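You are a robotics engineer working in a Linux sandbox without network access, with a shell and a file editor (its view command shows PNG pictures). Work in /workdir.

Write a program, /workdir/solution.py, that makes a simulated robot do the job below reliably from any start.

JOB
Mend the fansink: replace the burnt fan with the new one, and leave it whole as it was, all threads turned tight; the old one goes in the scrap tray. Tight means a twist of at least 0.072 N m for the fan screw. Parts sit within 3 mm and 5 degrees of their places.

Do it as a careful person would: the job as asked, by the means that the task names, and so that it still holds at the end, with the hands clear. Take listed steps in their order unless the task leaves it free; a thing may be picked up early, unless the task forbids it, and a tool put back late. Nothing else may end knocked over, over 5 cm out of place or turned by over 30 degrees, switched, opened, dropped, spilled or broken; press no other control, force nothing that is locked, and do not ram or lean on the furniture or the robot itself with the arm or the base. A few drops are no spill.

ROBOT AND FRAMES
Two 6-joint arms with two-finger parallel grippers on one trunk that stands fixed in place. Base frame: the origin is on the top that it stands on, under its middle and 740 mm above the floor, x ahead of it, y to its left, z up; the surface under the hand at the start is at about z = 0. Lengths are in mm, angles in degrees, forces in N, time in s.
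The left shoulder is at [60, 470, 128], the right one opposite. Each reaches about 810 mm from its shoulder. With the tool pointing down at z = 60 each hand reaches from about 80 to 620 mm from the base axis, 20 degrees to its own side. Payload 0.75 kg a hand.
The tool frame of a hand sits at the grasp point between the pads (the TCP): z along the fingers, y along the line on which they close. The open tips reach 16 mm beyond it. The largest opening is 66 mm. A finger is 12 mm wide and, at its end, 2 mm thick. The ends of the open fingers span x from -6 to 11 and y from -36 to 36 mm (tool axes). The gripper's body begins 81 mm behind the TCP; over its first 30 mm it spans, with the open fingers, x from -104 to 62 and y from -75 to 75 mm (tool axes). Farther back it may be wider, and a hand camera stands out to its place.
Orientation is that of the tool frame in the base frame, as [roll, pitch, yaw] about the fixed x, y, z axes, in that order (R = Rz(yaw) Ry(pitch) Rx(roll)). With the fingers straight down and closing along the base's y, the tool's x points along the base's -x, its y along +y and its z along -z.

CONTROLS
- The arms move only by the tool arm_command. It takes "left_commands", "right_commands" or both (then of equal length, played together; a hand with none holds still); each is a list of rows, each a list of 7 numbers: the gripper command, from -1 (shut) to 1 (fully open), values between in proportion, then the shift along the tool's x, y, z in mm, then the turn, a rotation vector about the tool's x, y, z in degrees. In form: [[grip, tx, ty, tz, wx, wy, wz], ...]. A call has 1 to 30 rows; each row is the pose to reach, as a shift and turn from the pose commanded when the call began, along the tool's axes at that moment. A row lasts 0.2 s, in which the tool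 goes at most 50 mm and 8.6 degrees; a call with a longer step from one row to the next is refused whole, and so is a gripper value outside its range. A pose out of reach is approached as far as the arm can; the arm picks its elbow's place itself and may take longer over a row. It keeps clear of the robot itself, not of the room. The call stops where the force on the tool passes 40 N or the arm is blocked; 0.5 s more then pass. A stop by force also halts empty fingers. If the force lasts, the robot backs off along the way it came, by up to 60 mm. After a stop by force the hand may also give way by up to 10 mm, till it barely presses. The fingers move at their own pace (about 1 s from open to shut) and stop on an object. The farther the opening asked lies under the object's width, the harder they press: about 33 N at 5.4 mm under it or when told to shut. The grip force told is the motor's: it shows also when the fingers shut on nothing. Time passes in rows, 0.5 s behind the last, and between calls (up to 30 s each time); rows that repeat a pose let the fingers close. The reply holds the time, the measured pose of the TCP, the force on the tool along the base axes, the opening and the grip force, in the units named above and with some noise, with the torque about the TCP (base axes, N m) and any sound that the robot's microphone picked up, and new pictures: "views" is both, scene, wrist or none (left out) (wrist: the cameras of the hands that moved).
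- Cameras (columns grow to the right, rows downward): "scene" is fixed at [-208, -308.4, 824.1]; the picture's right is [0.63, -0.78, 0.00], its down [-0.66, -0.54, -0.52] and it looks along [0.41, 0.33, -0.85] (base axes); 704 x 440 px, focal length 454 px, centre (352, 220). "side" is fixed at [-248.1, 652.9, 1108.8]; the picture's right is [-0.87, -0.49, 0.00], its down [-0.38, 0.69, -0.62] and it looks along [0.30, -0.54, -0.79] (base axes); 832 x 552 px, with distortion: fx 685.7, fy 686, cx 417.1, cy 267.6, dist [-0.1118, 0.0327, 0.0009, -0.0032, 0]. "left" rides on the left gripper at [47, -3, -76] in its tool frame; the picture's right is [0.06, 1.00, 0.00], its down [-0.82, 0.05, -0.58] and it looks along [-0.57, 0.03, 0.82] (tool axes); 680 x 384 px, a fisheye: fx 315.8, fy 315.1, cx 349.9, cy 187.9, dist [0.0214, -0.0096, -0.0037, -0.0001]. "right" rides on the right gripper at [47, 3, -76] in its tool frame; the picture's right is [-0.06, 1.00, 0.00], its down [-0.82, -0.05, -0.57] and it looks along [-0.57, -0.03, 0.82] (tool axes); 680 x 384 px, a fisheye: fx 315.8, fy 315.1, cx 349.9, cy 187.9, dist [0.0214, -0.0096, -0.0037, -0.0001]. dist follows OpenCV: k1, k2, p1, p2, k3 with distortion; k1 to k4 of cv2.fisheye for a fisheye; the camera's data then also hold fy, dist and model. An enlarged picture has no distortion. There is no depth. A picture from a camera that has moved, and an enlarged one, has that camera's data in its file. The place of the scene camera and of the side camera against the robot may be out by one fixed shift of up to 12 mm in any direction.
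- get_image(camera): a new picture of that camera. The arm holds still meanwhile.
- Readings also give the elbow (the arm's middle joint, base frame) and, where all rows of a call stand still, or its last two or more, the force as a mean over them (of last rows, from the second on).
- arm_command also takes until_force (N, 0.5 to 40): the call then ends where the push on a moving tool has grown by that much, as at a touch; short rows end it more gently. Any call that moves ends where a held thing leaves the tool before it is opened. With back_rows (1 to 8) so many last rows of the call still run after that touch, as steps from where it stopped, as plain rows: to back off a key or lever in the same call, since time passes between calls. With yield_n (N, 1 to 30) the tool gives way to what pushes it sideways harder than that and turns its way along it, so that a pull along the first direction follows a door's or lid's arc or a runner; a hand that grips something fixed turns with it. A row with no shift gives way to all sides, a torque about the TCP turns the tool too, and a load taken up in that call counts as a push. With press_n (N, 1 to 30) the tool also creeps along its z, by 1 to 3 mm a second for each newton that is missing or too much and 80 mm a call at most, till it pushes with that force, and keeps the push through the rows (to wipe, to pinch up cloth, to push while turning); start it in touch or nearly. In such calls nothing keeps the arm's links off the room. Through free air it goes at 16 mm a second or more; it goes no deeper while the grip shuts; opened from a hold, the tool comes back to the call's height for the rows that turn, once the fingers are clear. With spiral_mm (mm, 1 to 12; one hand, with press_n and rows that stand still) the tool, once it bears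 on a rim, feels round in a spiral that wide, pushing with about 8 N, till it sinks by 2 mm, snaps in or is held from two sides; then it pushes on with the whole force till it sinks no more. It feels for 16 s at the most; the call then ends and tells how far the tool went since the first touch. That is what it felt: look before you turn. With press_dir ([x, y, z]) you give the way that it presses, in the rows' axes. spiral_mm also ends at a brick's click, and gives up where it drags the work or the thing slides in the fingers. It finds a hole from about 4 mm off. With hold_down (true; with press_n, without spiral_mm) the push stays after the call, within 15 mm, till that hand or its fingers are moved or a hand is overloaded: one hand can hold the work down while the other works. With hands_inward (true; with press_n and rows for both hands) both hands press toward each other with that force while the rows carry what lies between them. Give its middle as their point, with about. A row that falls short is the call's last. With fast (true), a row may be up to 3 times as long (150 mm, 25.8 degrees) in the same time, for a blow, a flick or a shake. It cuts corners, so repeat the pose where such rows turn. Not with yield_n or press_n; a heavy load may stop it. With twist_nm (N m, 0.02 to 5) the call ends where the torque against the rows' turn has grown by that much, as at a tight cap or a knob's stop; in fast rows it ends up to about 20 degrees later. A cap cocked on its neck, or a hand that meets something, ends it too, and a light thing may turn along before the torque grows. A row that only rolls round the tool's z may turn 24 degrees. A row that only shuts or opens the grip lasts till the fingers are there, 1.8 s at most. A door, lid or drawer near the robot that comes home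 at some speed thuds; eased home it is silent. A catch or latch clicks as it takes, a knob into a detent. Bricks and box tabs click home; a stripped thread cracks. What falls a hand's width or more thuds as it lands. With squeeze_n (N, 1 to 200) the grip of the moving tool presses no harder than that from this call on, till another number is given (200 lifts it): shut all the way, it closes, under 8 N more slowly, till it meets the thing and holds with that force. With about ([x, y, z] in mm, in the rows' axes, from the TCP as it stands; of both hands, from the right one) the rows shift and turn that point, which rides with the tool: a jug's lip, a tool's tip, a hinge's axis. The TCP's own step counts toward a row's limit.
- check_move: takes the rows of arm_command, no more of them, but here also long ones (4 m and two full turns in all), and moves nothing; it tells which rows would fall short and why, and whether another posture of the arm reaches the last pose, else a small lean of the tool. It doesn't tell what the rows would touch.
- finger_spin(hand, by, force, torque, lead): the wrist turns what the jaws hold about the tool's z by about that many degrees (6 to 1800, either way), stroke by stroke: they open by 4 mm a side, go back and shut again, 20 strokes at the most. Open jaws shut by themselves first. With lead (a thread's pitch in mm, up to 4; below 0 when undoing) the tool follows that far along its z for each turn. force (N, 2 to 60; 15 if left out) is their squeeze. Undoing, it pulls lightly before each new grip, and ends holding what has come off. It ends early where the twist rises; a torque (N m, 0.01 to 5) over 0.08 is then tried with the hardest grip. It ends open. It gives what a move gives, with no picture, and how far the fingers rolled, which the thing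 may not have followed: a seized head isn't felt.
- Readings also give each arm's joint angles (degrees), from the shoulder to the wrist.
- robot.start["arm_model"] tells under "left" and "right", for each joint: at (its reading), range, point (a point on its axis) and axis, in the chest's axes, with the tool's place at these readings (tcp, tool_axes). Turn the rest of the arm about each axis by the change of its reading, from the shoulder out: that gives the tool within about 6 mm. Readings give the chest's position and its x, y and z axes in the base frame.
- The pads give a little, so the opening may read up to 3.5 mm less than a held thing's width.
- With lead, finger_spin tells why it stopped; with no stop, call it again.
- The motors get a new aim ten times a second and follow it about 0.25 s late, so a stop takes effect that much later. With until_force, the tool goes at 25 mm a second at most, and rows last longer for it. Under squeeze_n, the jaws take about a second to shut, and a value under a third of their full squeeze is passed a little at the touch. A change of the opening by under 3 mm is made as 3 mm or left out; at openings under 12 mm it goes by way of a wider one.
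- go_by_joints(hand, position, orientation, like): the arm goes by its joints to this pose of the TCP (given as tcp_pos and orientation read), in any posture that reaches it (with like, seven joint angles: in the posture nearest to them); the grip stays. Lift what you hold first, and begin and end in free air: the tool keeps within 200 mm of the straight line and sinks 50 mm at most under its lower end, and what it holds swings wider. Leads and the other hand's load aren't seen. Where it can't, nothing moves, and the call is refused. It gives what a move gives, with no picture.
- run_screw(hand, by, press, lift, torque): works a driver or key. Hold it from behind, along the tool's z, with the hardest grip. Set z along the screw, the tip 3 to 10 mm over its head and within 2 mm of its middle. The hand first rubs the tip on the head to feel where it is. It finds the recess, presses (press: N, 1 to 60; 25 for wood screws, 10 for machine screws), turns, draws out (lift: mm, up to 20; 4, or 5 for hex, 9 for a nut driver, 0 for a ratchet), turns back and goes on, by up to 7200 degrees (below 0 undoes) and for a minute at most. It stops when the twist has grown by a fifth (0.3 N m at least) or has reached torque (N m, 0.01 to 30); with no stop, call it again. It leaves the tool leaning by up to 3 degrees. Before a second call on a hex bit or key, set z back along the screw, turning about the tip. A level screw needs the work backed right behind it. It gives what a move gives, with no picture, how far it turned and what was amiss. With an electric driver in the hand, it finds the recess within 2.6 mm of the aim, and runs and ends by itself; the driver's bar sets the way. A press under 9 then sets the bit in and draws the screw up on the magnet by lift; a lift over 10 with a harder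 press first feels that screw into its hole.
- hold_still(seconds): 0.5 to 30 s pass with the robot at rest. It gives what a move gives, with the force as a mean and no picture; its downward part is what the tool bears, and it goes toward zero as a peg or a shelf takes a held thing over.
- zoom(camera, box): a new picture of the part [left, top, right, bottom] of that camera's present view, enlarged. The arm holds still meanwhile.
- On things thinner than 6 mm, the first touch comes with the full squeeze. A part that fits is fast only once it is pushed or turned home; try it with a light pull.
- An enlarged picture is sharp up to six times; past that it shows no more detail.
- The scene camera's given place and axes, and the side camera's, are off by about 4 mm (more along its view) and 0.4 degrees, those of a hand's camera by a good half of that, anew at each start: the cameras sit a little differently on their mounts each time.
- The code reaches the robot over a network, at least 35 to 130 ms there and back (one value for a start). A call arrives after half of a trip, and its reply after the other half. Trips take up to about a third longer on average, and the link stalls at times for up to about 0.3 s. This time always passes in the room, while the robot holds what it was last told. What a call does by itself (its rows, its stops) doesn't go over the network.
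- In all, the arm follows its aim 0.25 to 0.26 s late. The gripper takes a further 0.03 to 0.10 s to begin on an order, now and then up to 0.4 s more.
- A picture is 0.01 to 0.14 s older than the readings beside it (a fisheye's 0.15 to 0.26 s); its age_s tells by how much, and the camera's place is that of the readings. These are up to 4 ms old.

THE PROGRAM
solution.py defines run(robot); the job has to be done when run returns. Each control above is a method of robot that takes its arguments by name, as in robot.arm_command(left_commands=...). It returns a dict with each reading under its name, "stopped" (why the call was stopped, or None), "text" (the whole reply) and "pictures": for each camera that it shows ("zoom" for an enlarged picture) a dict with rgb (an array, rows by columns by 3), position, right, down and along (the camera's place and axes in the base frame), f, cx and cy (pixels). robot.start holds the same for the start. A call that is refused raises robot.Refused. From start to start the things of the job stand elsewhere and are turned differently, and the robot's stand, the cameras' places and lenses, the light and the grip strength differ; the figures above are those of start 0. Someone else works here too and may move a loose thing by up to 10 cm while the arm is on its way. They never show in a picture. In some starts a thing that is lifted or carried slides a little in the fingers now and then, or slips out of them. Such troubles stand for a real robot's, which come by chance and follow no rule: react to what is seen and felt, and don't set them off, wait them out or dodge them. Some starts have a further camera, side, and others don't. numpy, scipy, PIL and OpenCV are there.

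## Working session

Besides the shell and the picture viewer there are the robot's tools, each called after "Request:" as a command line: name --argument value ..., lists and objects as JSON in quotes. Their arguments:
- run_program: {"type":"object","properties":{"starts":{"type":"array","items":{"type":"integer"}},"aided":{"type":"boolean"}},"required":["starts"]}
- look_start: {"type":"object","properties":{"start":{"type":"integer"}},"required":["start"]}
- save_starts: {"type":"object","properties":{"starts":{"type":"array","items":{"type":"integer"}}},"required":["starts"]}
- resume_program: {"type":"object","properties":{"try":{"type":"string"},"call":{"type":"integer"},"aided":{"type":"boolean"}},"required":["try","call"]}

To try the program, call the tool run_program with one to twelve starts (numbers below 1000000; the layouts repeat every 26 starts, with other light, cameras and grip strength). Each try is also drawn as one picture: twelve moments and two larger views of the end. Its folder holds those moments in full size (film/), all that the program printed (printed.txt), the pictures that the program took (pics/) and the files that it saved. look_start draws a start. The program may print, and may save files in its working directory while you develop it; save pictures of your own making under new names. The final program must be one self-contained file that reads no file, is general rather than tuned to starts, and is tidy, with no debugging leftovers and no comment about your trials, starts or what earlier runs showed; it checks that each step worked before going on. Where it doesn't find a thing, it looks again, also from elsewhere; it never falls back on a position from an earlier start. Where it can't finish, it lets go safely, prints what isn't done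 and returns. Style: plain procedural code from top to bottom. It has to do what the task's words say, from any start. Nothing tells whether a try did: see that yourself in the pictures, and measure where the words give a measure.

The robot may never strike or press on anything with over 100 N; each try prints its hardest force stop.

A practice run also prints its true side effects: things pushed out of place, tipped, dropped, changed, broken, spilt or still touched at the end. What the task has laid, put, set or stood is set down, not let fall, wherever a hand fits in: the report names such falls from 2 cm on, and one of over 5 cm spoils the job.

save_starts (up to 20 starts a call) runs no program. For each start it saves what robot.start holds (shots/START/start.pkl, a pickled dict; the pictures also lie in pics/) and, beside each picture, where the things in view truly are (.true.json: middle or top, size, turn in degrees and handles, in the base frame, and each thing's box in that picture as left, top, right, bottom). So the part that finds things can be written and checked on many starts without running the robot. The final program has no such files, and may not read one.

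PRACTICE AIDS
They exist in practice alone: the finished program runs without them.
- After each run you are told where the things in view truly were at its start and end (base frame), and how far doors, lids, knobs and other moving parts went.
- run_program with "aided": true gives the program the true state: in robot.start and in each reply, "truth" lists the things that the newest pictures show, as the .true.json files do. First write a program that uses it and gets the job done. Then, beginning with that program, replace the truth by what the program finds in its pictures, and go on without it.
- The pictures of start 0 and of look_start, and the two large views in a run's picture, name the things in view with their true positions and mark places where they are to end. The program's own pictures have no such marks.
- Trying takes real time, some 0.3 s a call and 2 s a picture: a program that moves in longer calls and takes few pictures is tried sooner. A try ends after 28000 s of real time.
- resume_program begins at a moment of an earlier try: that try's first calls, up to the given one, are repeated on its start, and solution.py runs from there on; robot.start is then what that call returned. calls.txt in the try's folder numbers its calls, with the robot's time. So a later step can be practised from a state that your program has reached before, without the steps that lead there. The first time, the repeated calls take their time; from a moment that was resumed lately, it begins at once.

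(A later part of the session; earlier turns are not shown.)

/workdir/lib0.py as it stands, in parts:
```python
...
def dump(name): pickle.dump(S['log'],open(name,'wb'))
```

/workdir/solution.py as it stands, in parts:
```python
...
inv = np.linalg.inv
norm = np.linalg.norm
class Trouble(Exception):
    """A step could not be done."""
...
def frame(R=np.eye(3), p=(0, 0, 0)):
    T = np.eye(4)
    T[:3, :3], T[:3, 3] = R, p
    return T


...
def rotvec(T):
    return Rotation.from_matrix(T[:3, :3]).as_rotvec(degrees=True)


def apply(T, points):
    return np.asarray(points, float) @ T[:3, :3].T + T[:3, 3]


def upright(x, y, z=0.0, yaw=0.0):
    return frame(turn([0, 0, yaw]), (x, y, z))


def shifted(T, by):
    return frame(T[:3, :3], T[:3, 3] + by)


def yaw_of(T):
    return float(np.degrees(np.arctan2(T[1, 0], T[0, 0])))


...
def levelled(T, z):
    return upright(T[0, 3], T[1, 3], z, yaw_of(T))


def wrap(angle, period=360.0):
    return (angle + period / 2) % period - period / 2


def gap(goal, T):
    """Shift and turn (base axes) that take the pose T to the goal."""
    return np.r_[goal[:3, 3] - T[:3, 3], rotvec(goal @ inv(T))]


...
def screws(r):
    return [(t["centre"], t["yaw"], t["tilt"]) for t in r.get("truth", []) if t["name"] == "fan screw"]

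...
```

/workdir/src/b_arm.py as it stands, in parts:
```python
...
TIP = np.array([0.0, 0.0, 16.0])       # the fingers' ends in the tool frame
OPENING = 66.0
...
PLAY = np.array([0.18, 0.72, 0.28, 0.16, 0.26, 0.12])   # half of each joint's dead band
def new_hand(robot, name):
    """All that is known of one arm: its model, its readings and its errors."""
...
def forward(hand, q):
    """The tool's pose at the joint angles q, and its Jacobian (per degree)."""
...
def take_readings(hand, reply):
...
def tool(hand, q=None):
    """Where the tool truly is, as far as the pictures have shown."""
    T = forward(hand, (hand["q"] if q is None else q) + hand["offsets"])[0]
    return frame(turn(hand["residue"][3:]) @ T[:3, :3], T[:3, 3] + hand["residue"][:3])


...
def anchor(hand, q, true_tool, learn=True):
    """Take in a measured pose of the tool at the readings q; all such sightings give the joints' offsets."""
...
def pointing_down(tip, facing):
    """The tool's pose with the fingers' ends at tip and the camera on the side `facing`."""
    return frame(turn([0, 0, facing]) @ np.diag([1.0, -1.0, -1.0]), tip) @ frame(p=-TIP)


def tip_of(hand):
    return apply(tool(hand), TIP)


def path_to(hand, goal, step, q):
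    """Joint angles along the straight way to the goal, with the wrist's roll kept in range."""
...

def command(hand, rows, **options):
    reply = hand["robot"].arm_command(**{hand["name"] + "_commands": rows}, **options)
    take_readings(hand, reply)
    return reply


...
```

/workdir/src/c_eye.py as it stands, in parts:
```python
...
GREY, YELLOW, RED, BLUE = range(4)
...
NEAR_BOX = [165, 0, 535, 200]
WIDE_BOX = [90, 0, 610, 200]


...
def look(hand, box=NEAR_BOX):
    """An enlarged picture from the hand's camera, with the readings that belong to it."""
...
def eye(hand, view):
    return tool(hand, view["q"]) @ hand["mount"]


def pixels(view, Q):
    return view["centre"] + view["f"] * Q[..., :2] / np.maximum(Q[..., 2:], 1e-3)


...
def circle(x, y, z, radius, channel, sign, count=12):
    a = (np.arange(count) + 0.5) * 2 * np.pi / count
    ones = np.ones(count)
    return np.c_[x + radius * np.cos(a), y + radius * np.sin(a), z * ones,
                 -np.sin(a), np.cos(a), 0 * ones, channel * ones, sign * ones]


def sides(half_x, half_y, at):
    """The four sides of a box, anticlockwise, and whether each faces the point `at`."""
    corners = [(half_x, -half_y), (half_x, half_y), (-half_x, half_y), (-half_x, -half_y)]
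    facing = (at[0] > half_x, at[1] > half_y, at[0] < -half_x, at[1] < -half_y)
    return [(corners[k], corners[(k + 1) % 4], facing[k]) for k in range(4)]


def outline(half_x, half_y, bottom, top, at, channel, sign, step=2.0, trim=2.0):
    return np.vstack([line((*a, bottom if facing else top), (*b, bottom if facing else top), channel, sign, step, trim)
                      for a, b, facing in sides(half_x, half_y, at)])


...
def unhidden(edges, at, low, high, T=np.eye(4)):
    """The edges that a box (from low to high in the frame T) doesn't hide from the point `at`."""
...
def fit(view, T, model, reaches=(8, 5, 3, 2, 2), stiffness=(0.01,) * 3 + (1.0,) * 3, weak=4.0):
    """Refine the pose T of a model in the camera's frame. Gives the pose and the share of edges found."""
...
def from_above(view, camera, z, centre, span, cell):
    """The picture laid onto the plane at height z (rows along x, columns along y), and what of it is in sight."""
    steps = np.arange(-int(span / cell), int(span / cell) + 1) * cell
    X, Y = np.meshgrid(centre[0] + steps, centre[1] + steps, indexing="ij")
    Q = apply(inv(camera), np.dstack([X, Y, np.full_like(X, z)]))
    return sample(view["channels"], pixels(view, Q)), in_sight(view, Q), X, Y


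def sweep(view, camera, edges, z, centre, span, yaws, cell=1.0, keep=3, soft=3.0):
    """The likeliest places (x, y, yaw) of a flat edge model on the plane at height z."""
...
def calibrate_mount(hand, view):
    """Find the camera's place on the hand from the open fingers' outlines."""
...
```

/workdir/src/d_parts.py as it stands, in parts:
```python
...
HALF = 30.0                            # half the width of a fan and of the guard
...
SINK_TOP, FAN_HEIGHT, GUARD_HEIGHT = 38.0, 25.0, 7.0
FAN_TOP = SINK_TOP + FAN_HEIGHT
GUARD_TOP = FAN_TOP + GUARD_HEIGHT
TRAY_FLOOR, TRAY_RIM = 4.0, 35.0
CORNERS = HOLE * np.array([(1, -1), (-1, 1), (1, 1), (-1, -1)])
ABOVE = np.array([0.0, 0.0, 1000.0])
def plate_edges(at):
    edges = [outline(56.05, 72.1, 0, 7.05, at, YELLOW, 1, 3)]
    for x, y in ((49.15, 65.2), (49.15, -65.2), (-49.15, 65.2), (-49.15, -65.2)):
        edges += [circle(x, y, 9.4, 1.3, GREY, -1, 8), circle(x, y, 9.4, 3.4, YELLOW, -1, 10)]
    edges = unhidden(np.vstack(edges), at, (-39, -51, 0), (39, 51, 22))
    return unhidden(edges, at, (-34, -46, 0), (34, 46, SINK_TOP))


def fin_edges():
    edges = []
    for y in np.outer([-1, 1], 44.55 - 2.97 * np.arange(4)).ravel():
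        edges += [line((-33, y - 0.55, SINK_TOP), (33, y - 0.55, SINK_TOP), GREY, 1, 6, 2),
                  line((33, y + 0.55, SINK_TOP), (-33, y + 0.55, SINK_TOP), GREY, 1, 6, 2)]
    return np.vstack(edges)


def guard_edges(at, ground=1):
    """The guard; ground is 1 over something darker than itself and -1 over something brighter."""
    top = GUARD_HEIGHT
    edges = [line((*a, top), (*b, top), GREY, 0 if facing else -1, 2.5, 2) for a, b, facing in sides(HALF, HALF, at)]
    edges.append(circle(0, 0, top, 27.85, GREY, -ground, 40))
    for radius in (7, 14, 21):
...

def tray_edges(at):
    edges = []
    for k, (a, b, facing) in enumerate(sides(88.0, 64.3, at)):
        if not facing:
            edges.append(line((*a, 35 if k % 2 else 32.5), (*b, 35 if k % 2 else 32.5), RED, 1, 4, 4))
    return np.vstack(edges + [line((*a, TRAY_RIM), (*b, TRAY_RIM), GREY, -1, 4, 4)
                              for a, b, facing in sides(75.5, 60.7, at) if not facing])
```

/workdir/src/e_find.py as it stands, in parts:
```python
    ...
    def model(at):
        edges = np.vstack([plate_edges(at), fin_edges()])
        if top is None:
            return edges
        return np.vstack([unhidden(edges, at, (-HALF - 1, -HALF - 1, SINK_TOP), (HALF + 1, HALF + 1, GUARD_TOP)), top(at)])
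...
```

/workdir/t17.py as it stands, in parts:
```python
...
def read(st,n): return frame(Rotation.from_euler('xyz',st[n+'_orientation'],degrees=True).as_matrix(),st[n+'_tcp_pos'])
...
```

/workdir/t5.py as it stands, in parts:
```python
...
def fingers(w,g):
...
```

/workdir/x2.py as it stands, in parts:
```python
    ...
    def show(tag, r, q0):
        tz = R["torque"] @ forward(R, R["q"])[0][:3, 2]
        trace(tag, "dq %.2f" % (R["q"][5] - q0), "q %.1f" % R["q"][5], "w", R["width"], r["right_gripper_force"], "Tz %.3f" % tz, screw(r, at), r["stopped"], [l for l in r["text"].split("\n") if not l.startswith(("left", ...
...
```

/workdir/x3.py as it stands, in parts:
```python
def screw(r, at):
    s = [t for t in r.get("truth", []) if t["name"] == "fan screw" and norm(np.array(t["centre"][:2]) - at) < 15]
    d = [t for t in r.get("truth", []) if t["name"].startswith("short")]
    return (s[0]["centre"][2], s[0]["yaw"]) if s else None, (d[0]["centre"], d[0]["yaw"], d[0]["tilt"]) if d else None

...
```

```bash
cd /workdir && cp -r src w/src_v0 && python3 - <<'EOF'
import re
p='src/b_arm.py'; s=open(p).read()
a=s.index('def command(hand'); 
s=s[:a]+'''def row(hand, T):
    return [hand["grip"], *map(float, T[:3, 3]), *map(float, rotvec(T))]


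def command(hand, rows, **options):
    reply = hand["robot"].arm_command(**{hand["name"] + "_commands": rows}, **options)
    take_readings(hand, reply)
    note(hand, reply)
    return reply


def follow(hand, path, **options):
    """Run through joint angles, aiming past each joint's dead band. Gives why it stopped, or None."""
    for first in range(0, len(path), 30):
        part, before = path[first:first + 30], hand["q"]
        aimed = inv(forward(hand, before + hand["slack"])[0])
        rows, slack, last = [], hand["slack"], before
        for q in part:
            slack = np.clip(slack + PLAY * (q - last) / 0.06, -PLAY, PLAY) if len(path) > 1 \\
                else PLAY * np.tanh((q - last) / 0.1)
            rows.append(row(hand, aimed @ forward(hand, q + slack)[0]))
            last = q
        stopped = command(hand, rows, **options)["stopped"]
        if stopped:
            hand["slack"] = np.zeros(6)
            return stopped
        moved, slack = hand["q"] - before, slack + part[-1] - hand["q"]
        trust = 0.4 * np.clip((np.abs(moved) - 0.08) / 0.1, 0, 1)
        sliding = PLAY * np.sign(moved if len(part) < 3 else hand["q"] - part[-3])
        hand["slack"] = np.clip(slack + trust * (sliding - slack), -PLAY - 0.12, PLAY + 0.12)
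    return None


def move(hand, *goals, step=35.0, **options):
    path = [hand["q"]]
    for goal in goals:
        path += path_to(hand, goal, step, path[-1])
    return follow(hand, path[1:], **options)


def rise(hand, z, step=12.0):
    """Take the fingers' ends straight up to the height z."""
    if z > tip_of(hand)[2]:
        move(hand, shifted(tool(hand), (0, 0, z - tip_of(hand)[2])), step=step)


def travel(hand, goal, step=35.0):
    """Go round the trunk to a pose, staying at least as high as the higher end until over it."""
    start = tool(hand)
    z = max(start[2, 3], goal[2, 3])
    a, b = complex(*start[:2, 3]), complex(*goal[:2, 3])
    middle = np.sqrt(abs(a) * abs(b)) * np.exp(0.5j * (np.angle(a) + np.angle(b)))
    way = [frame(start[:3, :3], (a.real, a.imag, z))] if z > start[2, 3] + 10 else []
    if abs(np.angle(a) - np.angle(b)) > 0.6:
        way.append(frame(start[:3, :3], (middle.real, middle.imag, z)))
    if z > goal[2, 3] + 10:
        way.append(frame(goal[:3, :3], (b.real, b.imag, z)))
    return move(hand, *way, goal, step=step)


def settle(hand, goal, point=TIP, across=0.5, height=0.6, angle=0.8, pace=3.0, tries=12):
    """Nudge the arm until a point that rides with the tool is at its place. Tells whether it got there."""
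    wound = np.zeros(6)
    first = int(abs(apply(goal, point) - apply(tool(hand), point))[2] / pace)
    for attempt in range(-first, tries + 1):
        T, before = tool(hand), hand["q"]
        miss, lean = apply(goal, point) - apply(T, point), rotvec(goal @ inv(T))
        ease = 1 + max(attempt, 0) / tries
        trace("  settle", hand["name"], attempt, miss, lean, hand["slack"])
        if norm(miss[:2]) < across * ease and abs(miss[2]) < height * ease and norm(lean) < angle * ease:
            return True
        if attempt == tries:
            return False
        miss[2] = np.clip(miss[2], -pace, pace)
        J = forward(hand, before + hand["offsets"])[1]
        J[:3] += np.radians(np.cross(J[3:].T, T[:3, :3] @ point)).T
        weight = 1 / np.array([across, across, min(height, 1.0), angle, angle, angle])
        A = J * weight[:, None]
        nudge = np.linalg.solve(A.T @ A + np.diag([2.0, 20.0, 2.0, 1.0, 1.0, 0.3]), A.T @ (np.r_[miss, lean] * weight))
        nudge *= 0.85 / max(1.0, norm(miss) / 6, norm(lean) / 5)
        if follow(hand, [before + nudge]):
            return False
        stuck = np.abs(hand["q"] - before) < 0.3 * np.abs(nudge)
        more = np.clip(wound + 0.7 * nudge * stuck, -0.4, 0.4) - wound
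        wound, hand["slack"] = wound + more, hand["slack"] - more


def roll(hand, width, by=0.0):
    """Set the fingers, then roll the wrist, with the other joints' aims in the middle of their dead bands."""
    before, others = hand["q"], np.array([1, 1, 1, 1, 1, 0])
    centred = inv(forward(hand, before + hand["slack"] * others)[0]) @ forward(hand, before)[0]
    rows = [row(hand, centred)]
    hand["grip"] = float(np.clip(2 * width / OPENING - 1, -1, 1))
    count = max(1, int(np.ceil(abs(by) / 23.5)))
    rows += [row(hand, centred @ upright(0, 0, 0, by * k / count)) for k in range(count + 1)]
    stopped = command(hand, rows)["stopped"]
    hand["slack"] = np.zeros(6) if stopped else np.clip((before - hand["q"]) * others, -PLAY, PLAY)
    return stopped


def facing_of(hand):
    return yaw_of(tool(hand)) % 360
'''
open(p,'w').write(s)

p='src/e_find.py'
open(p,'w').write('''

# ---------------------------------------------------------------- finding things

FREE = (0.01,) * 3 + (1.0,) * 3                  # how firmly a fit keeps to its guess: shifts, then turns
STEADY = (0.01,) * 3 + (400.0, 400.0, 1.0)
SEATED = (0.01, 0.01, 100.0, 1000.0, 1000.0, 1.0)
HANGING = (0.01,) * 3 + (3.0, 3.0, 1.0)


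def blobs(view, camera, z, test, least, cell=2.0):
    """Patches on the plane at height z whose colour passes a test: (x, y, area), the largest first."""
    flat, seen, X, Y = from_above(view, camera, z, camera[:2, 3], 420, cell)
    mask = cv2.morphologyEx((test(flat) & seen).astype(np.uint8), cv2.MORPH_CLOSE, np.ones((5, 5), np.uint8))
    found = []
    for contour in cv2.findContours(mask, cv2.RETR_EXTERNAL, cv2.CHAIN_APPROX_SIMPLE)[0]:
        moments = cv2.moments(cv2.convexHull(contour))
        if moments["m00"] * cell ** 2 > least:
            found.append((X[0, 0] + cell * moments["m01"] / moments["m00"],
                          Y[0, 0] + cell * moments["m10"] / moments["m00"], moments["m00"] * cell ** 2))
    return sorted(found, key=lambda blob: -blob[2])


def is_yellow(flat):
    return (flat[..., YELLOW] > 0.17 * flat[..., GREY] + 8) & (flat[..., RED] < flat[..., YELLOW])


def hide_box(view, T, low, high):
    """Leave out of a view what a box, at the pose T in the camera's frame, covers."""
    corners = np.array(np.meshgrid(*zip(low, high))).reshape(3, -1).T
    hull = cv2.convexHull(np.round(pixels(view, apply(T, corners))).astype(np.int32))
    return dict(view, mask=cv2.fillConvexPoly(view["mask"].copy(), hull, 1))


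def part_in(view, camera, model, guess, reaches=(10, 6, 4, 3, 2), stiffness=STEADY):
    """A part's pose near a guess, and the share of its edges found."""
    T, share = fit(view, inv(camera) @ guess, model, reaches, stiffness)
    return camera @ T, share


def part_near(view, camera, model, z, centre, span, period=90):
    """A part that lies flat with its underside at z, looked for around a place."""
    edges, far = model(ABOVE), camera[2, 3] - z > 260
    places = sweep(view, camera, edges, z + edges[:, 2].max(), centre, span, np.arange(0, period, 4.0),
                   1.5 if span > 60 else 1.0)
    return max((part_in(view, camera, model, upright(x, y, z, yaw), (4, 3, 2, 2) if far else (10, 6, 4, 3, 2))
                for x, y, yaw in places), key=lambda f: f[1])


def plate_near(view, camera, centre, span, yaws):
    """The jig's plate in the camera's frame, looked for around a place."""
    edges = outline(56.05, 72.1, 0, 0, ABOVE, YELLOW, 1)
    far = norm(camera[:3, 3] - [*centre, 0]) > 260
    fits = [fit(view, inv(camera) @ upright(x, y, 0, yaw), plate_edges, (6, 4, 3, 2) if far else (20, 14, 9, 6, 4, 3, 2))
            for x, y, yaw in sweep(view, camera, edges, 7, centre, span, yaws, cell=1.5)]
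    return max(fits, key=lambda f: f[1])


def locate(hand, jig, view, steady=False):
    """Correct the hand's pose by the jig's plate in a view; steady keeps the tilt. Tells whether it could."""
    camera = eye(hand, view)
    T, share = max((fit(view, inv(camera) @ jig, plate_edges, reaches, STEADY if steady else FREE)
                    for reaches in ((8, 5, 3, 2, 2), (20, 12, 8, 5, 3, 2, 2))), key=lambda f: f[1])
    if share < 0.8 and not steady:
        T, share = plate_near(view, camera, jig[:2, 3], 35, yaw_of(jig) + np.arange(-10, 11, 2.0))
    true_tool = jig @ inv(T) @ inv(hand["mount"])
    trace("locate", share, gap(true_tool, tool(hand, view["q"])), "tip in jig", apply(inv(jig) @ true_tool, TIP))
    if share > 0.75:
        anchor(hand, view["q"], true_tool, learn=not steady)
    return share > 0.75


def over_jig(hand, jig, height, x=0.0, y=0.0):
    """Go over the jig and take the hand's bearings from it. Gives the view."""
    for aside, higher in ((0, 0), (0, 25), (20, 50)):
        travel(hand, pointing_down(apply(jig, (x - aside, y, height + higher)), 180))
        view = look(hand)
        if hand["width"] > 60:
            calibrate_mount(hand, view)
        if locate(hand, jig, view):
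            return view
    raise Trouble("the jig cannot be made out")


def lookouts(hand):
    """Poses high over the hand's side of the bench and over its middle."""
    side = 1 if hand["name"] == "left" else -1
    return [pointing_down((x, side * y, 300), 180) for x, y in ((120, 220), (60, 280), (130, 90), (170, 300))]


def find_jig(hand):
    for pose in lookouts(hand):
        travel(hand, pose)
        view = look(hand, WIDE_BOX)
        calibrate_mount(hand, view)
        camera = eye(hand, view)
        for x, y, _ in blobs(view, camera, 7, is_yellow, 4000)[:3]:
            T, share = plate_near(view, camera, (x, y), 25, np.arange(-90, 90, 4.0))
            trace("survey", share, (camera @ T)[:3, 3])
            if share > 0.7:
                rough = levelled(camera @ T, 0)
                travel(hand, pointing_down(apply(rough, (0, 0, 120)), 180))
                view = look(hand)
                calibrate_mount(hand, view)
                T, share = plate_near(view, eye(hand, view), rough[:2, 3], 35, yaw_of(rough) + np.arange(-10, 11, 2.0))
                trace("jig", share, (eye(hand, view) @ T)[:3, 3])
                if share > 0.8:
                    jig = levelled(eye(hand, view) @ T, 0)
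                    anchor(hand, view["q"], jig @ inv(T) @ inv(hand["mount"]))
                    return jig, view
                break
    raise Trouble("the jig with the fansink was not found")


def seek(hand, name, model, z, least, period=90, hide=lambda view: view):
    """Search the bench from the lookouts for a part that lies flat with its underside at z."""
    for pose in lookouts(hand):
        travel(hand, pose)
        view = look(hand, WIDE_BOX)
        part, share = part_near(hide(view), eye(hand, view), model, z, pose[:2, 3], 210, period)
        trace("seek", name, share, part[:3, 3], yaw_of(part))
        if share > least:
            return levelled(part, z)
    raise Trouble(f"the {name} was not found")
''')

p='src/d_parts.py'; s=open(p).read()
s=s.replace('''    return unhidden(edges, at, (-34, -46, 0), (34, 46, SINK_TOP))''','''    edges = unhidden(edges, at, (-34, -46, 0), (34, 46, SINK_TOP))
    return unhidden(edges, at, (-HALF - 1.5, -HALF - 1.5, SINK_TOP), (HALF + 1.5, HALF + 1.5, GUARD_TOP + 1))''')
s=s.replace("def fin_edges():","def fin_edges(at):")
s=s.replace('''    return np.vstack(edges)



def fan_edges''','''    return np.vstack(edges)


def guard_over_white(at):
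    return guard_edges(at, -1)


def fan_edges''')
s=s.replace('''TRAY_FLOOR, TRAY_RIM''','''PIN_TOP = 69.0
HEAD_HEIGHT, SCREW_LENGTH = 4.0, 40.0
THREAD_TURNS, THREAD_DEPTH = 4.0, 2.8
TRAY_FLOOR, TRAY_RIM''',1)
s=s.replace('''def tray_edges(at):''','''def head_edges():
    """The bright ring on top of a screw's head."""
    return np.vstack([circle(0, 0, 0, 3.55, GREY, 1, 40), circle(0, 0, 0, 2.78, GREY, -1, 40)])


def tray_edges(at):''')
open(p,'w').write(s)

p='src/c_eye.py'; s=open(p).read()
s=s.replace('WIDE_BOX = [90, 0, 610, 200]','WIDE_BOX = [90, 0, 610, 200]\nCLOSE_BOX = [305, 105, 395, 195]')
open(p,'w').write(s)
EOF
cat > src/f_screws.py <<'EOF'


# ---------------------------------------------------------------- turning screws with the fingers

FACINGS = (100.0, 267.0)               # between these the hand's bulk stays clear of the trunk
AROUND_HEAD = 16.0
SHORT_STROKE = 32.0


def screwed_corners(view, camera, guard):
    """The two corners of the guard in which screw heads show."""
    bright = []
    for corner in CORNERS:
        x, y, z = apply(guard, (*corner, GUARD_HEIGHT + HEAD_HEIGHT))
        flat, seen = from_above(view, camera, z, (x, y), 2.5, 0.25)[:2]
        bright.append(np.median(flat[..., GREY]) if seen.mean() > 0.8 else np.nan)
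    trace("corners", np.array(bright))
    return CORNERS[:2] if np.nanmean(bright[:2]) > np.nanmean(bright[2:]) else CORNERS[2:]


def new_screw(jig, corner, guard_model, out):
    """One screw: its corner, where its hole's rim is, and how far out it stands (mm)."""
    return {"jig": jig, "corner": corner, "guard": guard_model, "out": out,
            "rim": apply(jig, (*corner, GUARD_TOP)), "home": FACINGS[int(corner[1] > 0)]}


def sight_screw(hand, screw, steady):
    view, jig = look(hand), screw["jig"]
    if locate(hand, jig, view, steady):
        guard, share = part_in(view, eye(hand, view), screw["guard"], jig @ upright(0, 0, FAN_TOP), (8, 5, 3, 2, 2), SEATED)
        trace("guard", share, (inv(jig) @ guard)[:3, 3], rotvec(inv(jig) @ guard))
        if share > 0.35:
            screw["rim"] = apply(guard, (*screw["corner"], GUARD_HEIGHT))
            return True
    return False


def grip_point(screw):
    return screw["rim"] + [0, 0, 1.0 + 0.5 * screw["out"]]


def reach_screw(hand, screw):
    """Bring the open fingers down round the head."""
    for attempt in range(3):
        rise(hand, GUARD_TOP + 14, step=4)
        roll(hand, AROUND_HEAD)
        move(hand, pointing_down(screw["rim"] + [0, 0, 14], screw["home"]), step=12)
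        if not sight_screw(hand, screw, steady=False):
            continue
        if settle(hand, pointing_down(screw["rim"] + [0, 0, 10], screw["home"]), across=0.9, height=1.5) \
                and settle(hand, pointing_down(grip_point(screw), screw["home"]), across=0.7, pace=2.5):
            return
    raise Trouble("the fingers do not get round a screw's head")


def centre_on_screw(hand, screw):
    """Keep the open fingers round the head. Tells whether they are."""
    miss = grip_point(screw) - tip_of(hand)
    if norm(miss[:2]) < 1.0 and abs(miss[2]) < 0.8:
        return True
    return norm(miss[:2]) < 3.5 and settle(hand, pointing_down(grip_point(screw), facing_of(hand)), across=0.7, angle=1.2)


def stroke(hand, screw, by):
    """Grip the head and turn it, clockwise if by > 0; ends open. Tells whether the head stayed in the grip."""
    home = screw["home"]
    away = home + (abs(by) if home == FACINGS[0] else -abs(by))
    start, end = (away, home) if (away > home) == (by > 0) else (home, away)
    if start != home:
        roll(hand, AROUND_HEAD, facing_of(hand) - start)
    held = centre_on_screw(hand, screw) and not roll(hand, 0, facing_of(hand) - end) and 6 < hand["width"] < 10
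    trace("stroke", by, held, "miss", grip_point(screw) - tip_of(hand), "w", hand["width"], DEV["last"].get(hand["name"] + "_gripper_force"), truths("fan screw"))
    screw["out"] = float(np.clip(screw["out"] - by / 360 / THREAD_TURNS * THREAD_DEPTH, 0, THREAD_DEPTH))
    if held:
        roll(hand, AROUND_HEAD, facing_of(hand) - home)
    else:
        reach_screw(hand, screw)
    return held


def see_head(hand, screw):
    """A close look at the head: the pattern of its recess, and how far out it stands."""
    view = dict(look(hand, CLOSE_BOX), mask=None)
    camera, z = eye(hand, view), screw["rim"][2] + HEAD_HEIGHT
    x, y, _ = sweep(view, camera, head_edges(), z, screw["rim"], 4, [0], 0.1, 1, 1.0)[0]
    flat, _, X, Y = from_above(view, camera, z, (x, y), 4.5, 0.1)
    detail = cv2.GaussianBlur(flat[..., GREY], (0, 0), 1.2) - cv2.GaussianBlur(flat[..., GREY], (0, 0), 6)
    recess = detail[np.hypot(X - X.mean(), Y - Y.mean()) < 2.35]
    recess = recess - recess.mean()
    ray = screw["rim"][:2] - camera[:2, 3]
    out = ((x, y) - screw["rim"][:2]) @ ray / (ray @ ray) * (camera[2, 3] - z)
    trace("head out", float(out), "believed", screw["out"])
    return recess / norm(recess), out


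def head_follows(hand, screw, by, recess):
    """A short stroke. Gives whether the head turned with it (None if the grip was lost) and its new pattern."""
    held = stroke(hand, screw, by)
    after = see_head(hand, screw)[0]
    trace("alike", float(after @ recess))
    return (after @ recess < 0.65 if held else None), after


def long_strokes(hand, screw, by, count_lost):
    count = int(np.ceil(abs(by) / (FACINGS[1] - FACINGS[0])))
    done = 0
    for _ in range(count + 6):
        done += stroke(hand, screw, by / count) or count_lost
        if done == count:
            return
    raise Trouble("the fingers keep losing a screw's head")


def stands_out(hand, screw):
    sight_screw(hand, screw, steady=True)
    return see_head(hand, screw)[1]


def undo(hand, screw):
    reach_screw(hand, screw)
    recess = see_head(hand, screw)[0]
    for _ in range(10):
        turned, recess = head_follows(hand, screw, -SHORT_STROKE, recess)
        if turned:
            break
        screw["out"] = 0.0
    else:
        raise Trouble("a screw does not come loose")
    for turns in (THREAD_TURNS + 0.6, 2, 2):
        long_strokes(hand, screw, -360 * turns, False)
        if stands_out(hand, screw) > THREAD_DEPTH / 2:
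            rise(hand, GUARD_TOP + 20, step=5)
            return
    raise Trouble("a screw does not come out of its thread")


def tighten(hand, screw):
    """Run the screw in, then go on in short strokes until the hardest grip slides round its head."""
    reach_screw(hand, screw)
    for _ in range(3):
        long_strokes(hand, screw, 360 * THREAD_TURNS - 40, True)
        screw["out"] = float(np.clip(stands_out(hand, screw), 0, THREAD_DEPTH))
        if screw["out"] < THREAD_DEPTH - 0.7:
            break
    else:
        raise Trouble("a screw does not find its thread")
    recess, slides = see_head(hand, screw)[0], 0
    for _ in range(45):
        turned, recess = head_follows(hand, screw, SHORT_STROKE, recess)
        slides = slides if turned is None else 0 if turned else slides + 1
        if slides == 2:
            seated = stands_out(hand, screw) < THREAD_DEPTH - 1
            rise(hand, GUARD_TOP + 20, step=5)
            if seated:
                return
            raise Trouble("a screw jams before its head is down")
    raise Trouble("a screw does not get tight")
EOF
cat > src/g_carry.py <<'EOF'


# ---------------------------------------------------------------- taking, carrying and fitting parts

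class Lost(Trouble):
    """A part is no longer where the hand expects it."""


def grasp_pose(part, height, facing):
    """The tool astride a square part, with the fingers' ends at this height over its underside."""
    facing = facing + wrap(yaw_of(part) - facing, 90)
    return pointing_down(apply(part, (0, 0, height)), facing) @ frame(p=(-2, 0, 0))


def holds_part(hand):
    return hand["grip"] < 0 and 2 * HALF - 5 < hand["width"] < 2 * HALF + 3


def check_hold(hand):
    if not holds_part(hand):
        raise Lost("a part slipped out of the fingers")


def take(hand, part, model, top, height, facing=180, play=1.5):
    """Take a part by two sides. Gives the load: its model, its extent and its pose in the tool frame."""
    roll(hand, OPENING)
    for _ in range(3):
        travel(hand, grasp_pose(part, top + 10, facing), step=20)
        view = look(hand)
        seen, share = part_in(view, eye(hand, view), model, part, (14, 9, 6, 4, 3, 2))
        trace("take", share, gap(seen, part))
        if share < 0.5:
            raise Lost("a part is not where it was")
        shift, part = norm(gap(seen, part)), levelled(seen, seen[2, 3])
        if shift < 5:
            break
    there = settle(hand, grasp_pose(part, top + 6, facing), across=0.8, height=3) \
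        and settle(hand, grasp_pose(part, height, facing), across=0.8, height=play)
    if there:
        roll(hand, 0)
    if not holds_part(hand):
        roll(hand, OPENING)
        rise(hand, part[2, 3] + top + 30, step=6)
        raise Lost("the fingers missed a part")
    load = {"model": model, "top": top, "bottom": min(0.0, height - 13), "pose": inv(tool(hand)) @ part}
    see_load(hand, load)
    return load


def see_load(hand, load):
    """Measure how a part sits in the fingers. Gives the view without that part."""
    check_hold(hand)
    view = look(hand)
    check_hold(hand)
    pose, share = part_in(view, hand["mount"], load["model"], load["pose"], stiffness=HANGING)
    trace("load", share, gap(pose, load["pose"]), truths("finger guard", "new fan", "burnt fan", "fan screw"))
    if share > 0.35:
        load["pose"] = pose
    return without_load(hand, load, view)


def without_load(hand, load, view):
    edge = HALF + 2.5
    return hide_box(view, inv(hand["mount"]) @ load["pose"], (-edge, -edge, load["bottom"] - 1), (edge, edge, load["top"] + 4))


def load_at(hand, load):
    return tool(hand) @ load["pose"]


def steer(hand, load, place, above, **limits):
    """Nudge a held part to a height above a place. Tells whether it got there."""
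    point = apply(load["pose"], (0, 0, load["bottom"]))
    there = settle(hand, shifted(place, (0, 0, above)) @ inv(load["pose"]), point, **limits)
    check_hold(hand)
    return there


def carry(hand, load, place, above, step=25.0):
    travel(hand, shifted(place, (0, 0, above)) @ inv(load["pose"]), step)
    check_hold(hand)


def draw_off(hand, load, by):
    """Lift a held part straight up off pins or screws."""
    place = load_at(hand, load)
    steer(hand, load, place, by, across=1.0, height=2.5, angle=1.2, pace=4.0, tries=5)


def release(hand, clear):
    roll(hand, OPENING)
    settle(hand, shifted(tool(hand), (0, 0, clear)), across=1.5, height=4.0, angle=2.0, pace=5.0, tries=3)
    rise(hand, tip_of(hand)[2] + 25)


def fit_on(hand, load, jig, place, touch):
    """Lower a held part onto its place on the jig; its holes or screws meet theirs at the height `touch` above it."""
    carry(hand, load, place, touch + 9)
    for attempt in range(5):
        view = see_load(hand, load)
        if not locate(hand, jig, view, steady=True):
            carry(hand, load, place, touch + 25)
            continue
        if norm(gap(place, load_at(hand, load))[:2]) > 5:
            carry(hand, load, place, touch + 7)
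        steer(hand, load, place, touch + 2.5, across=0.5, height=1.0, angle=0.6)
        before = load["pose"]
        see_load(hand, load)
        if norm(gap(before, load["pose"])) > 0.7:
            continue
        entered = steer(hand, load, place, touch - 4.5, across=0.6, height=1.2, pace=1.5, tries=5) \
            or gap(place, load_at(hand, load))[2] > 3 - touch
        trace("entered", entered, gap(place, load_at(hand, load)), hand["force"])
        if entered:
            steer(hand, load, place, 7.5, across=0.7, height=1.5, tries=5)
            steer(hand, load, place, 0, across=0.9, height=0.6, pace=2.0, tries=4)
            see_load(hand, load)
            trace("home", gap(place, load_at(hand, load)), hand["force"])
            if gap(place, load_at(hand, load))[2] > -2:
                release(hand, load["top"] - apply(inv(load["pose"]), TIP)[2] + 4)
                return
        steer(hand, load, place, touch + 6, across=1.5, height=2.5, tries=4)
    raise Trouble("a part does not go onto its place")
EOF
cat > src/h_job.py <<'EOF'


# ---------------------------------------------------------------- the job

def park(hand):
    rise(hand, 130)
    travel(hand, pointing_down((120, 270 if hand["name"] == "left" else -270, 250), 180))


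def on_jig(hand, jig, view, model, z):
    """The pose of a part that sits on the jig with its underside at z, or None."""
    part, share = part_in(view, eye(hand, view), model, jig @ upright(0, 0, z))
    off = gap(part, jig @ upright(0, 0, z))
    trace("on jig", model.__name__, share, off)
    return levelled(part, z) if share > 0.45 and norm(off[:3]) < 2.5 and norm(off[3:]) < 3 else None


def square_with(place, part):
    """A place turned by quarter turns to suit a square part."""
    return place @ upright(0, 0, 0, 90 * round(wrap(yaw_of(part) - yaw_of(place)) / 90))


def scrap_old_fan(hand, jig):
    """Set the burnt fan, with the guard and the loose screws on it, in the tray. Gives where the guard lies."""
    tray = seek(hand, "scrap tray", tray_edges, 0, 0.6, 180)
    over_jig(hand, jig, 125, 10, 30)
    guard = on_jig(hand, jig, over_jig(hand, jig, 95), guard_edges, FAN_TOP)
    if guard is None:
        raise Trouble("the guard is not in its place")
    load = take(hand, guard, guard_edges, GUARD_HEIGHT, -12)
    load["bottom"] = -FAN_HEIGHT
    draw_off(hand, load, PIN_TOP - SINK_TOP + 3)
    rise(hand, tip_of(hand)[2] + 12)
    view = see_load(hand, load)
    trace("fins", part_in(view, eye(hand, view), fin_edges, jig, (4, 3, 2), SEATED)[1])
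    for attempt in range(4):
        place = upright(*tray[:2, 3], TRAY_FLOOR + FAN_HEIGHT, yaw_of(load_at(hand, load)))
        carry(hand, load, place, 70)
        view = see_load(hand, load)
        seen, share = part_near(view, eye(hand, view), tray_edges, 0, tray[:2, 3], 40, 180)
        trace("tray", share, gap(seen, tray))
        if share > 0.6:
            tray = seen
            break
        tray = seek(hand, "scrap tray", tray_edges, 0, 0.6, 180, lambda view: without_load(hand, load, view))
    else:
        raise Trouble("the scrap tray is not where it was seen")
    place = upright(*tray[:2, 3], tray[2, 3] + TRAY_FLOOR + FAN_HEIGHT, yaw_of(place))
    carry(hand, load, place, 10, step=12)
    see_load(hand, load)
    steer(hand, load, place, -1, across=3, height=1.0, angle=1.0, tries=3)
    guard = load_at(hand, load)
    trace("set down", gap(place, guard), hand["force"])
    release(hand, 22)
    return guard


def fit_new_fan(hand, jig):
    """Put the new fan on the heat sink's pins. Gives its pose there."""
    over_jig(hand, jig, 95)
    for _ in range(4):
        try:
            roll(hand, OPENING)
            fan = seek(hand, "new fan", fan_edges, 0, 0.75)
            travel(hand, grasp_pose(fan, 85, 180))
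            view = look(hand)
            fan, share = part_near(view, eye(hand, view), fan_edges, 0, fan[:2, 3], 40)
            trace("fan", share, fan[:3, 3])
            if share < 0.7:
                continue
            load = take(hand, fan, fan_edges, FAN_HEIGHT, 13)
            rise(hand, PIN_TOP + 28)
            fit_on(hand, load, jig, square_with(jig @ upright(0, 0, SINK_TOP), fan), PIN_TOP - SINK_TOP)
        except Lost as trouble:
            trace("LOST", trouble)
            rise(hand, 110)
        fan = on_jig(hand, jig, over_jig(hand, jig, 95), fan_edges, SINK_TOP)
        if fan is not None:
            return fan
    raise Trouble("the new fan does not get onto the heat sink")


def return_guard(hand, jig, guard, fan):
    """Lift the guard, with the screws hanging in it, off the burnt fan and onto the new one."""
    travel(hand, grasp_pose(guard, 45, 180))
    view = look(hand)
    guard, share = part_near(view, eye(hand, view), guard_edges, guard[2, 3], guard[:2, 3], 40)
    trace("guard", share, guard[:3, 3])
    if share < 0.5:
        raise Trouble("the guard was not found")
    load = take(hand, guard, guard_edges, GUARD_HEIGHT, 2.2, play=0.6)
    load["bottom"] = 0.0
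    draw_off(hand, load, 30)
    load["model"] = guard_over_white
    hanging = SCREW_LENGTH - GUARD_HEIGHT
    fit_on(hand, load, jig, square_with(shifted(fan, (0, 0, FAN_HEIGHT)), guard), hanging)
    if on_jig(hand, jig, over_jig(hand, jig, 105), guard_over_white, FAN_TOP) is None:
        raise Trouble("the guard does not sit on the new fan")


def run(robot):
    left, right = new_hand(robot, "left"), new_hand(robot, "right")
    to_do = ["undo the screws", "put the burnt fan in the scrap tray", "fit the new fan", "put the guard back",
             "tighten the screws"]
    try:
        for hand in (left, right):
            rise(hand, 322, step=35)
        travel(left, lookouts(left)[0])
        calibrate_mount(left, look(left, WIDE_BOX))
        jig, view = find_jig(right)
        guard = on_jig(right, jig, view, guard_edges, FAN_TOP)
        if guard is None:
            raise Trouble("no fansink sits in the jig")
        corners = screwed_corners(view, eye(right, view), guard)
        for corner in corners:
            undo(right, new_screw(jig, corner, guard_edges, 0.0))
        park(right)
        to_do.pop(0)
        save("s1.pkl", left, right, jig, corners)
        guard = scrap_old_fan(left, jig)
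        park(left)
        to_do.pop(0)
        save("s2.pkl", left, right, jig, corners, guard)
        fan = fit_new_fan(right, jig)
        park(right)
        to_do.pop(0)
        save("s3.pkl", left, right, jig, corners, guard, fan)
        return_guard(left, jig, guard, fan)
        park(left)
        to_do.pop(0)
        save("s4.pkl", left, right, jig, corners)
        over_jig(right, jig, 110)
        for corner in corners:
            tighten(right, new_screw(jig, corner, guard_over_white, THREAD_DEPTH))
        if on_jig(right, jig, over_jig(right, jig, 110), guard_over_white, FAN_TOP) is None:
            raise Trouble("the fansink does not sit straight in its jig")
        park(right)
        print("The fansink is mended.")
    except (Trouble, robot.Refused) as trouble:
        trace("TROUBLE", trouble)
        print(f"Stopped: {trouble}. Not done: {', '.join(to_do)}.")
EOF
cat > src/dev.py <<'EOF'


import pickle
np.set_printoptions(precision=2, suppress=True, linewidth=200)
DEV = {"log": open("log.txt", "w"), "n": 0, "last": {}, "calls": 0}


def trace(*a):
    print(*[round(x, 2) if isinstance(x, float) else x for x in a], file=DEV["log"], flush=True)


def note(hand, reply):
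    DEV["last"] = reply
    extra = [l for l in reply["text"].split("\n") if not l.startswith(("left", "right", "chest", "time", "truth"))]
    if reply["stopped"] or any(extra):
        trace("NOTE t", reply["time"], hand["name"], "tip", tip_of(hand), "w", hand["width"], reply["stopped"], str(extra)[:300])


def truths(*names):
    return [(t["name"][-5:], *map(int, t["centre"]), int(t["yaw"]), t["tilt"]) for t in DEV["last"].get("truth", []) if t["name"] in names and "centre" in t]


def record(hand, view):
    DEV["n"] += 1
    trace("look", DEV["n"], "t", DEV["last"].get("time"), hand["name"], "tip", tip_of(hand), "facing", yaw_of(tool(hand)), "w", hand["width"])
    keep = {k: v for k, v in view.items() if k not in ("channels", "mask", "rgb")}
    keep["png"] = cv2.imencode(".png", view["rgb"][..., ::-1])[1]
    pickle.dump((keep, {k: v for k, v in hand.items() if k != "robot"}), open("v%03d.pkl" % DEV["n"], "wb"))


def save(name, *things):
    trace("SAVE", name, "t", DEV["last"].get("time"))
    pickle.dump([{k: v for k, v in t.items() if k != "robot"} if isinstance(t, dict) else t for t in things], open(name, "wb"))
EOF
cat > mk.sh <<'EOF'
#!/bin/bash
cat src/[a-z]_*.py src/dev.py $1 > solution.py; python3 -c "import ast;ast.parse(open('solution.py').read())"
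python3 -m pyflakes solution.py 2>/dev/null
EOF
./mk.sh; python3 -m pyflakes --version; python3 - <<'EOF'
import ast,builtins
src=open('/workdir/solution.py').read(); t=ast.parse(src)
defined={n.name for n in ast.walk(t) if isinstance(n,(ast.FunctionDef,ast.ClassDef))}|{n.id for n in ast.walk(t) if isinstance(n,ast.Name) and isinstance(n.ctx,ast.Store)}|{a.arg for n in ast.walk(t) if isinstance(n,ast.arguments) for a in n.args+[x for x in (n.vararg,n.kwarg) if x]}|set(dir(builtins))|{'np','cv2','Rotation','pickle','trouble'}
print({n.id for n in ast.walk(t) if isinstance(n,ast.Name)}-defined)
EOF
```

```text
set()
python3.13: No module named pyflakes
```

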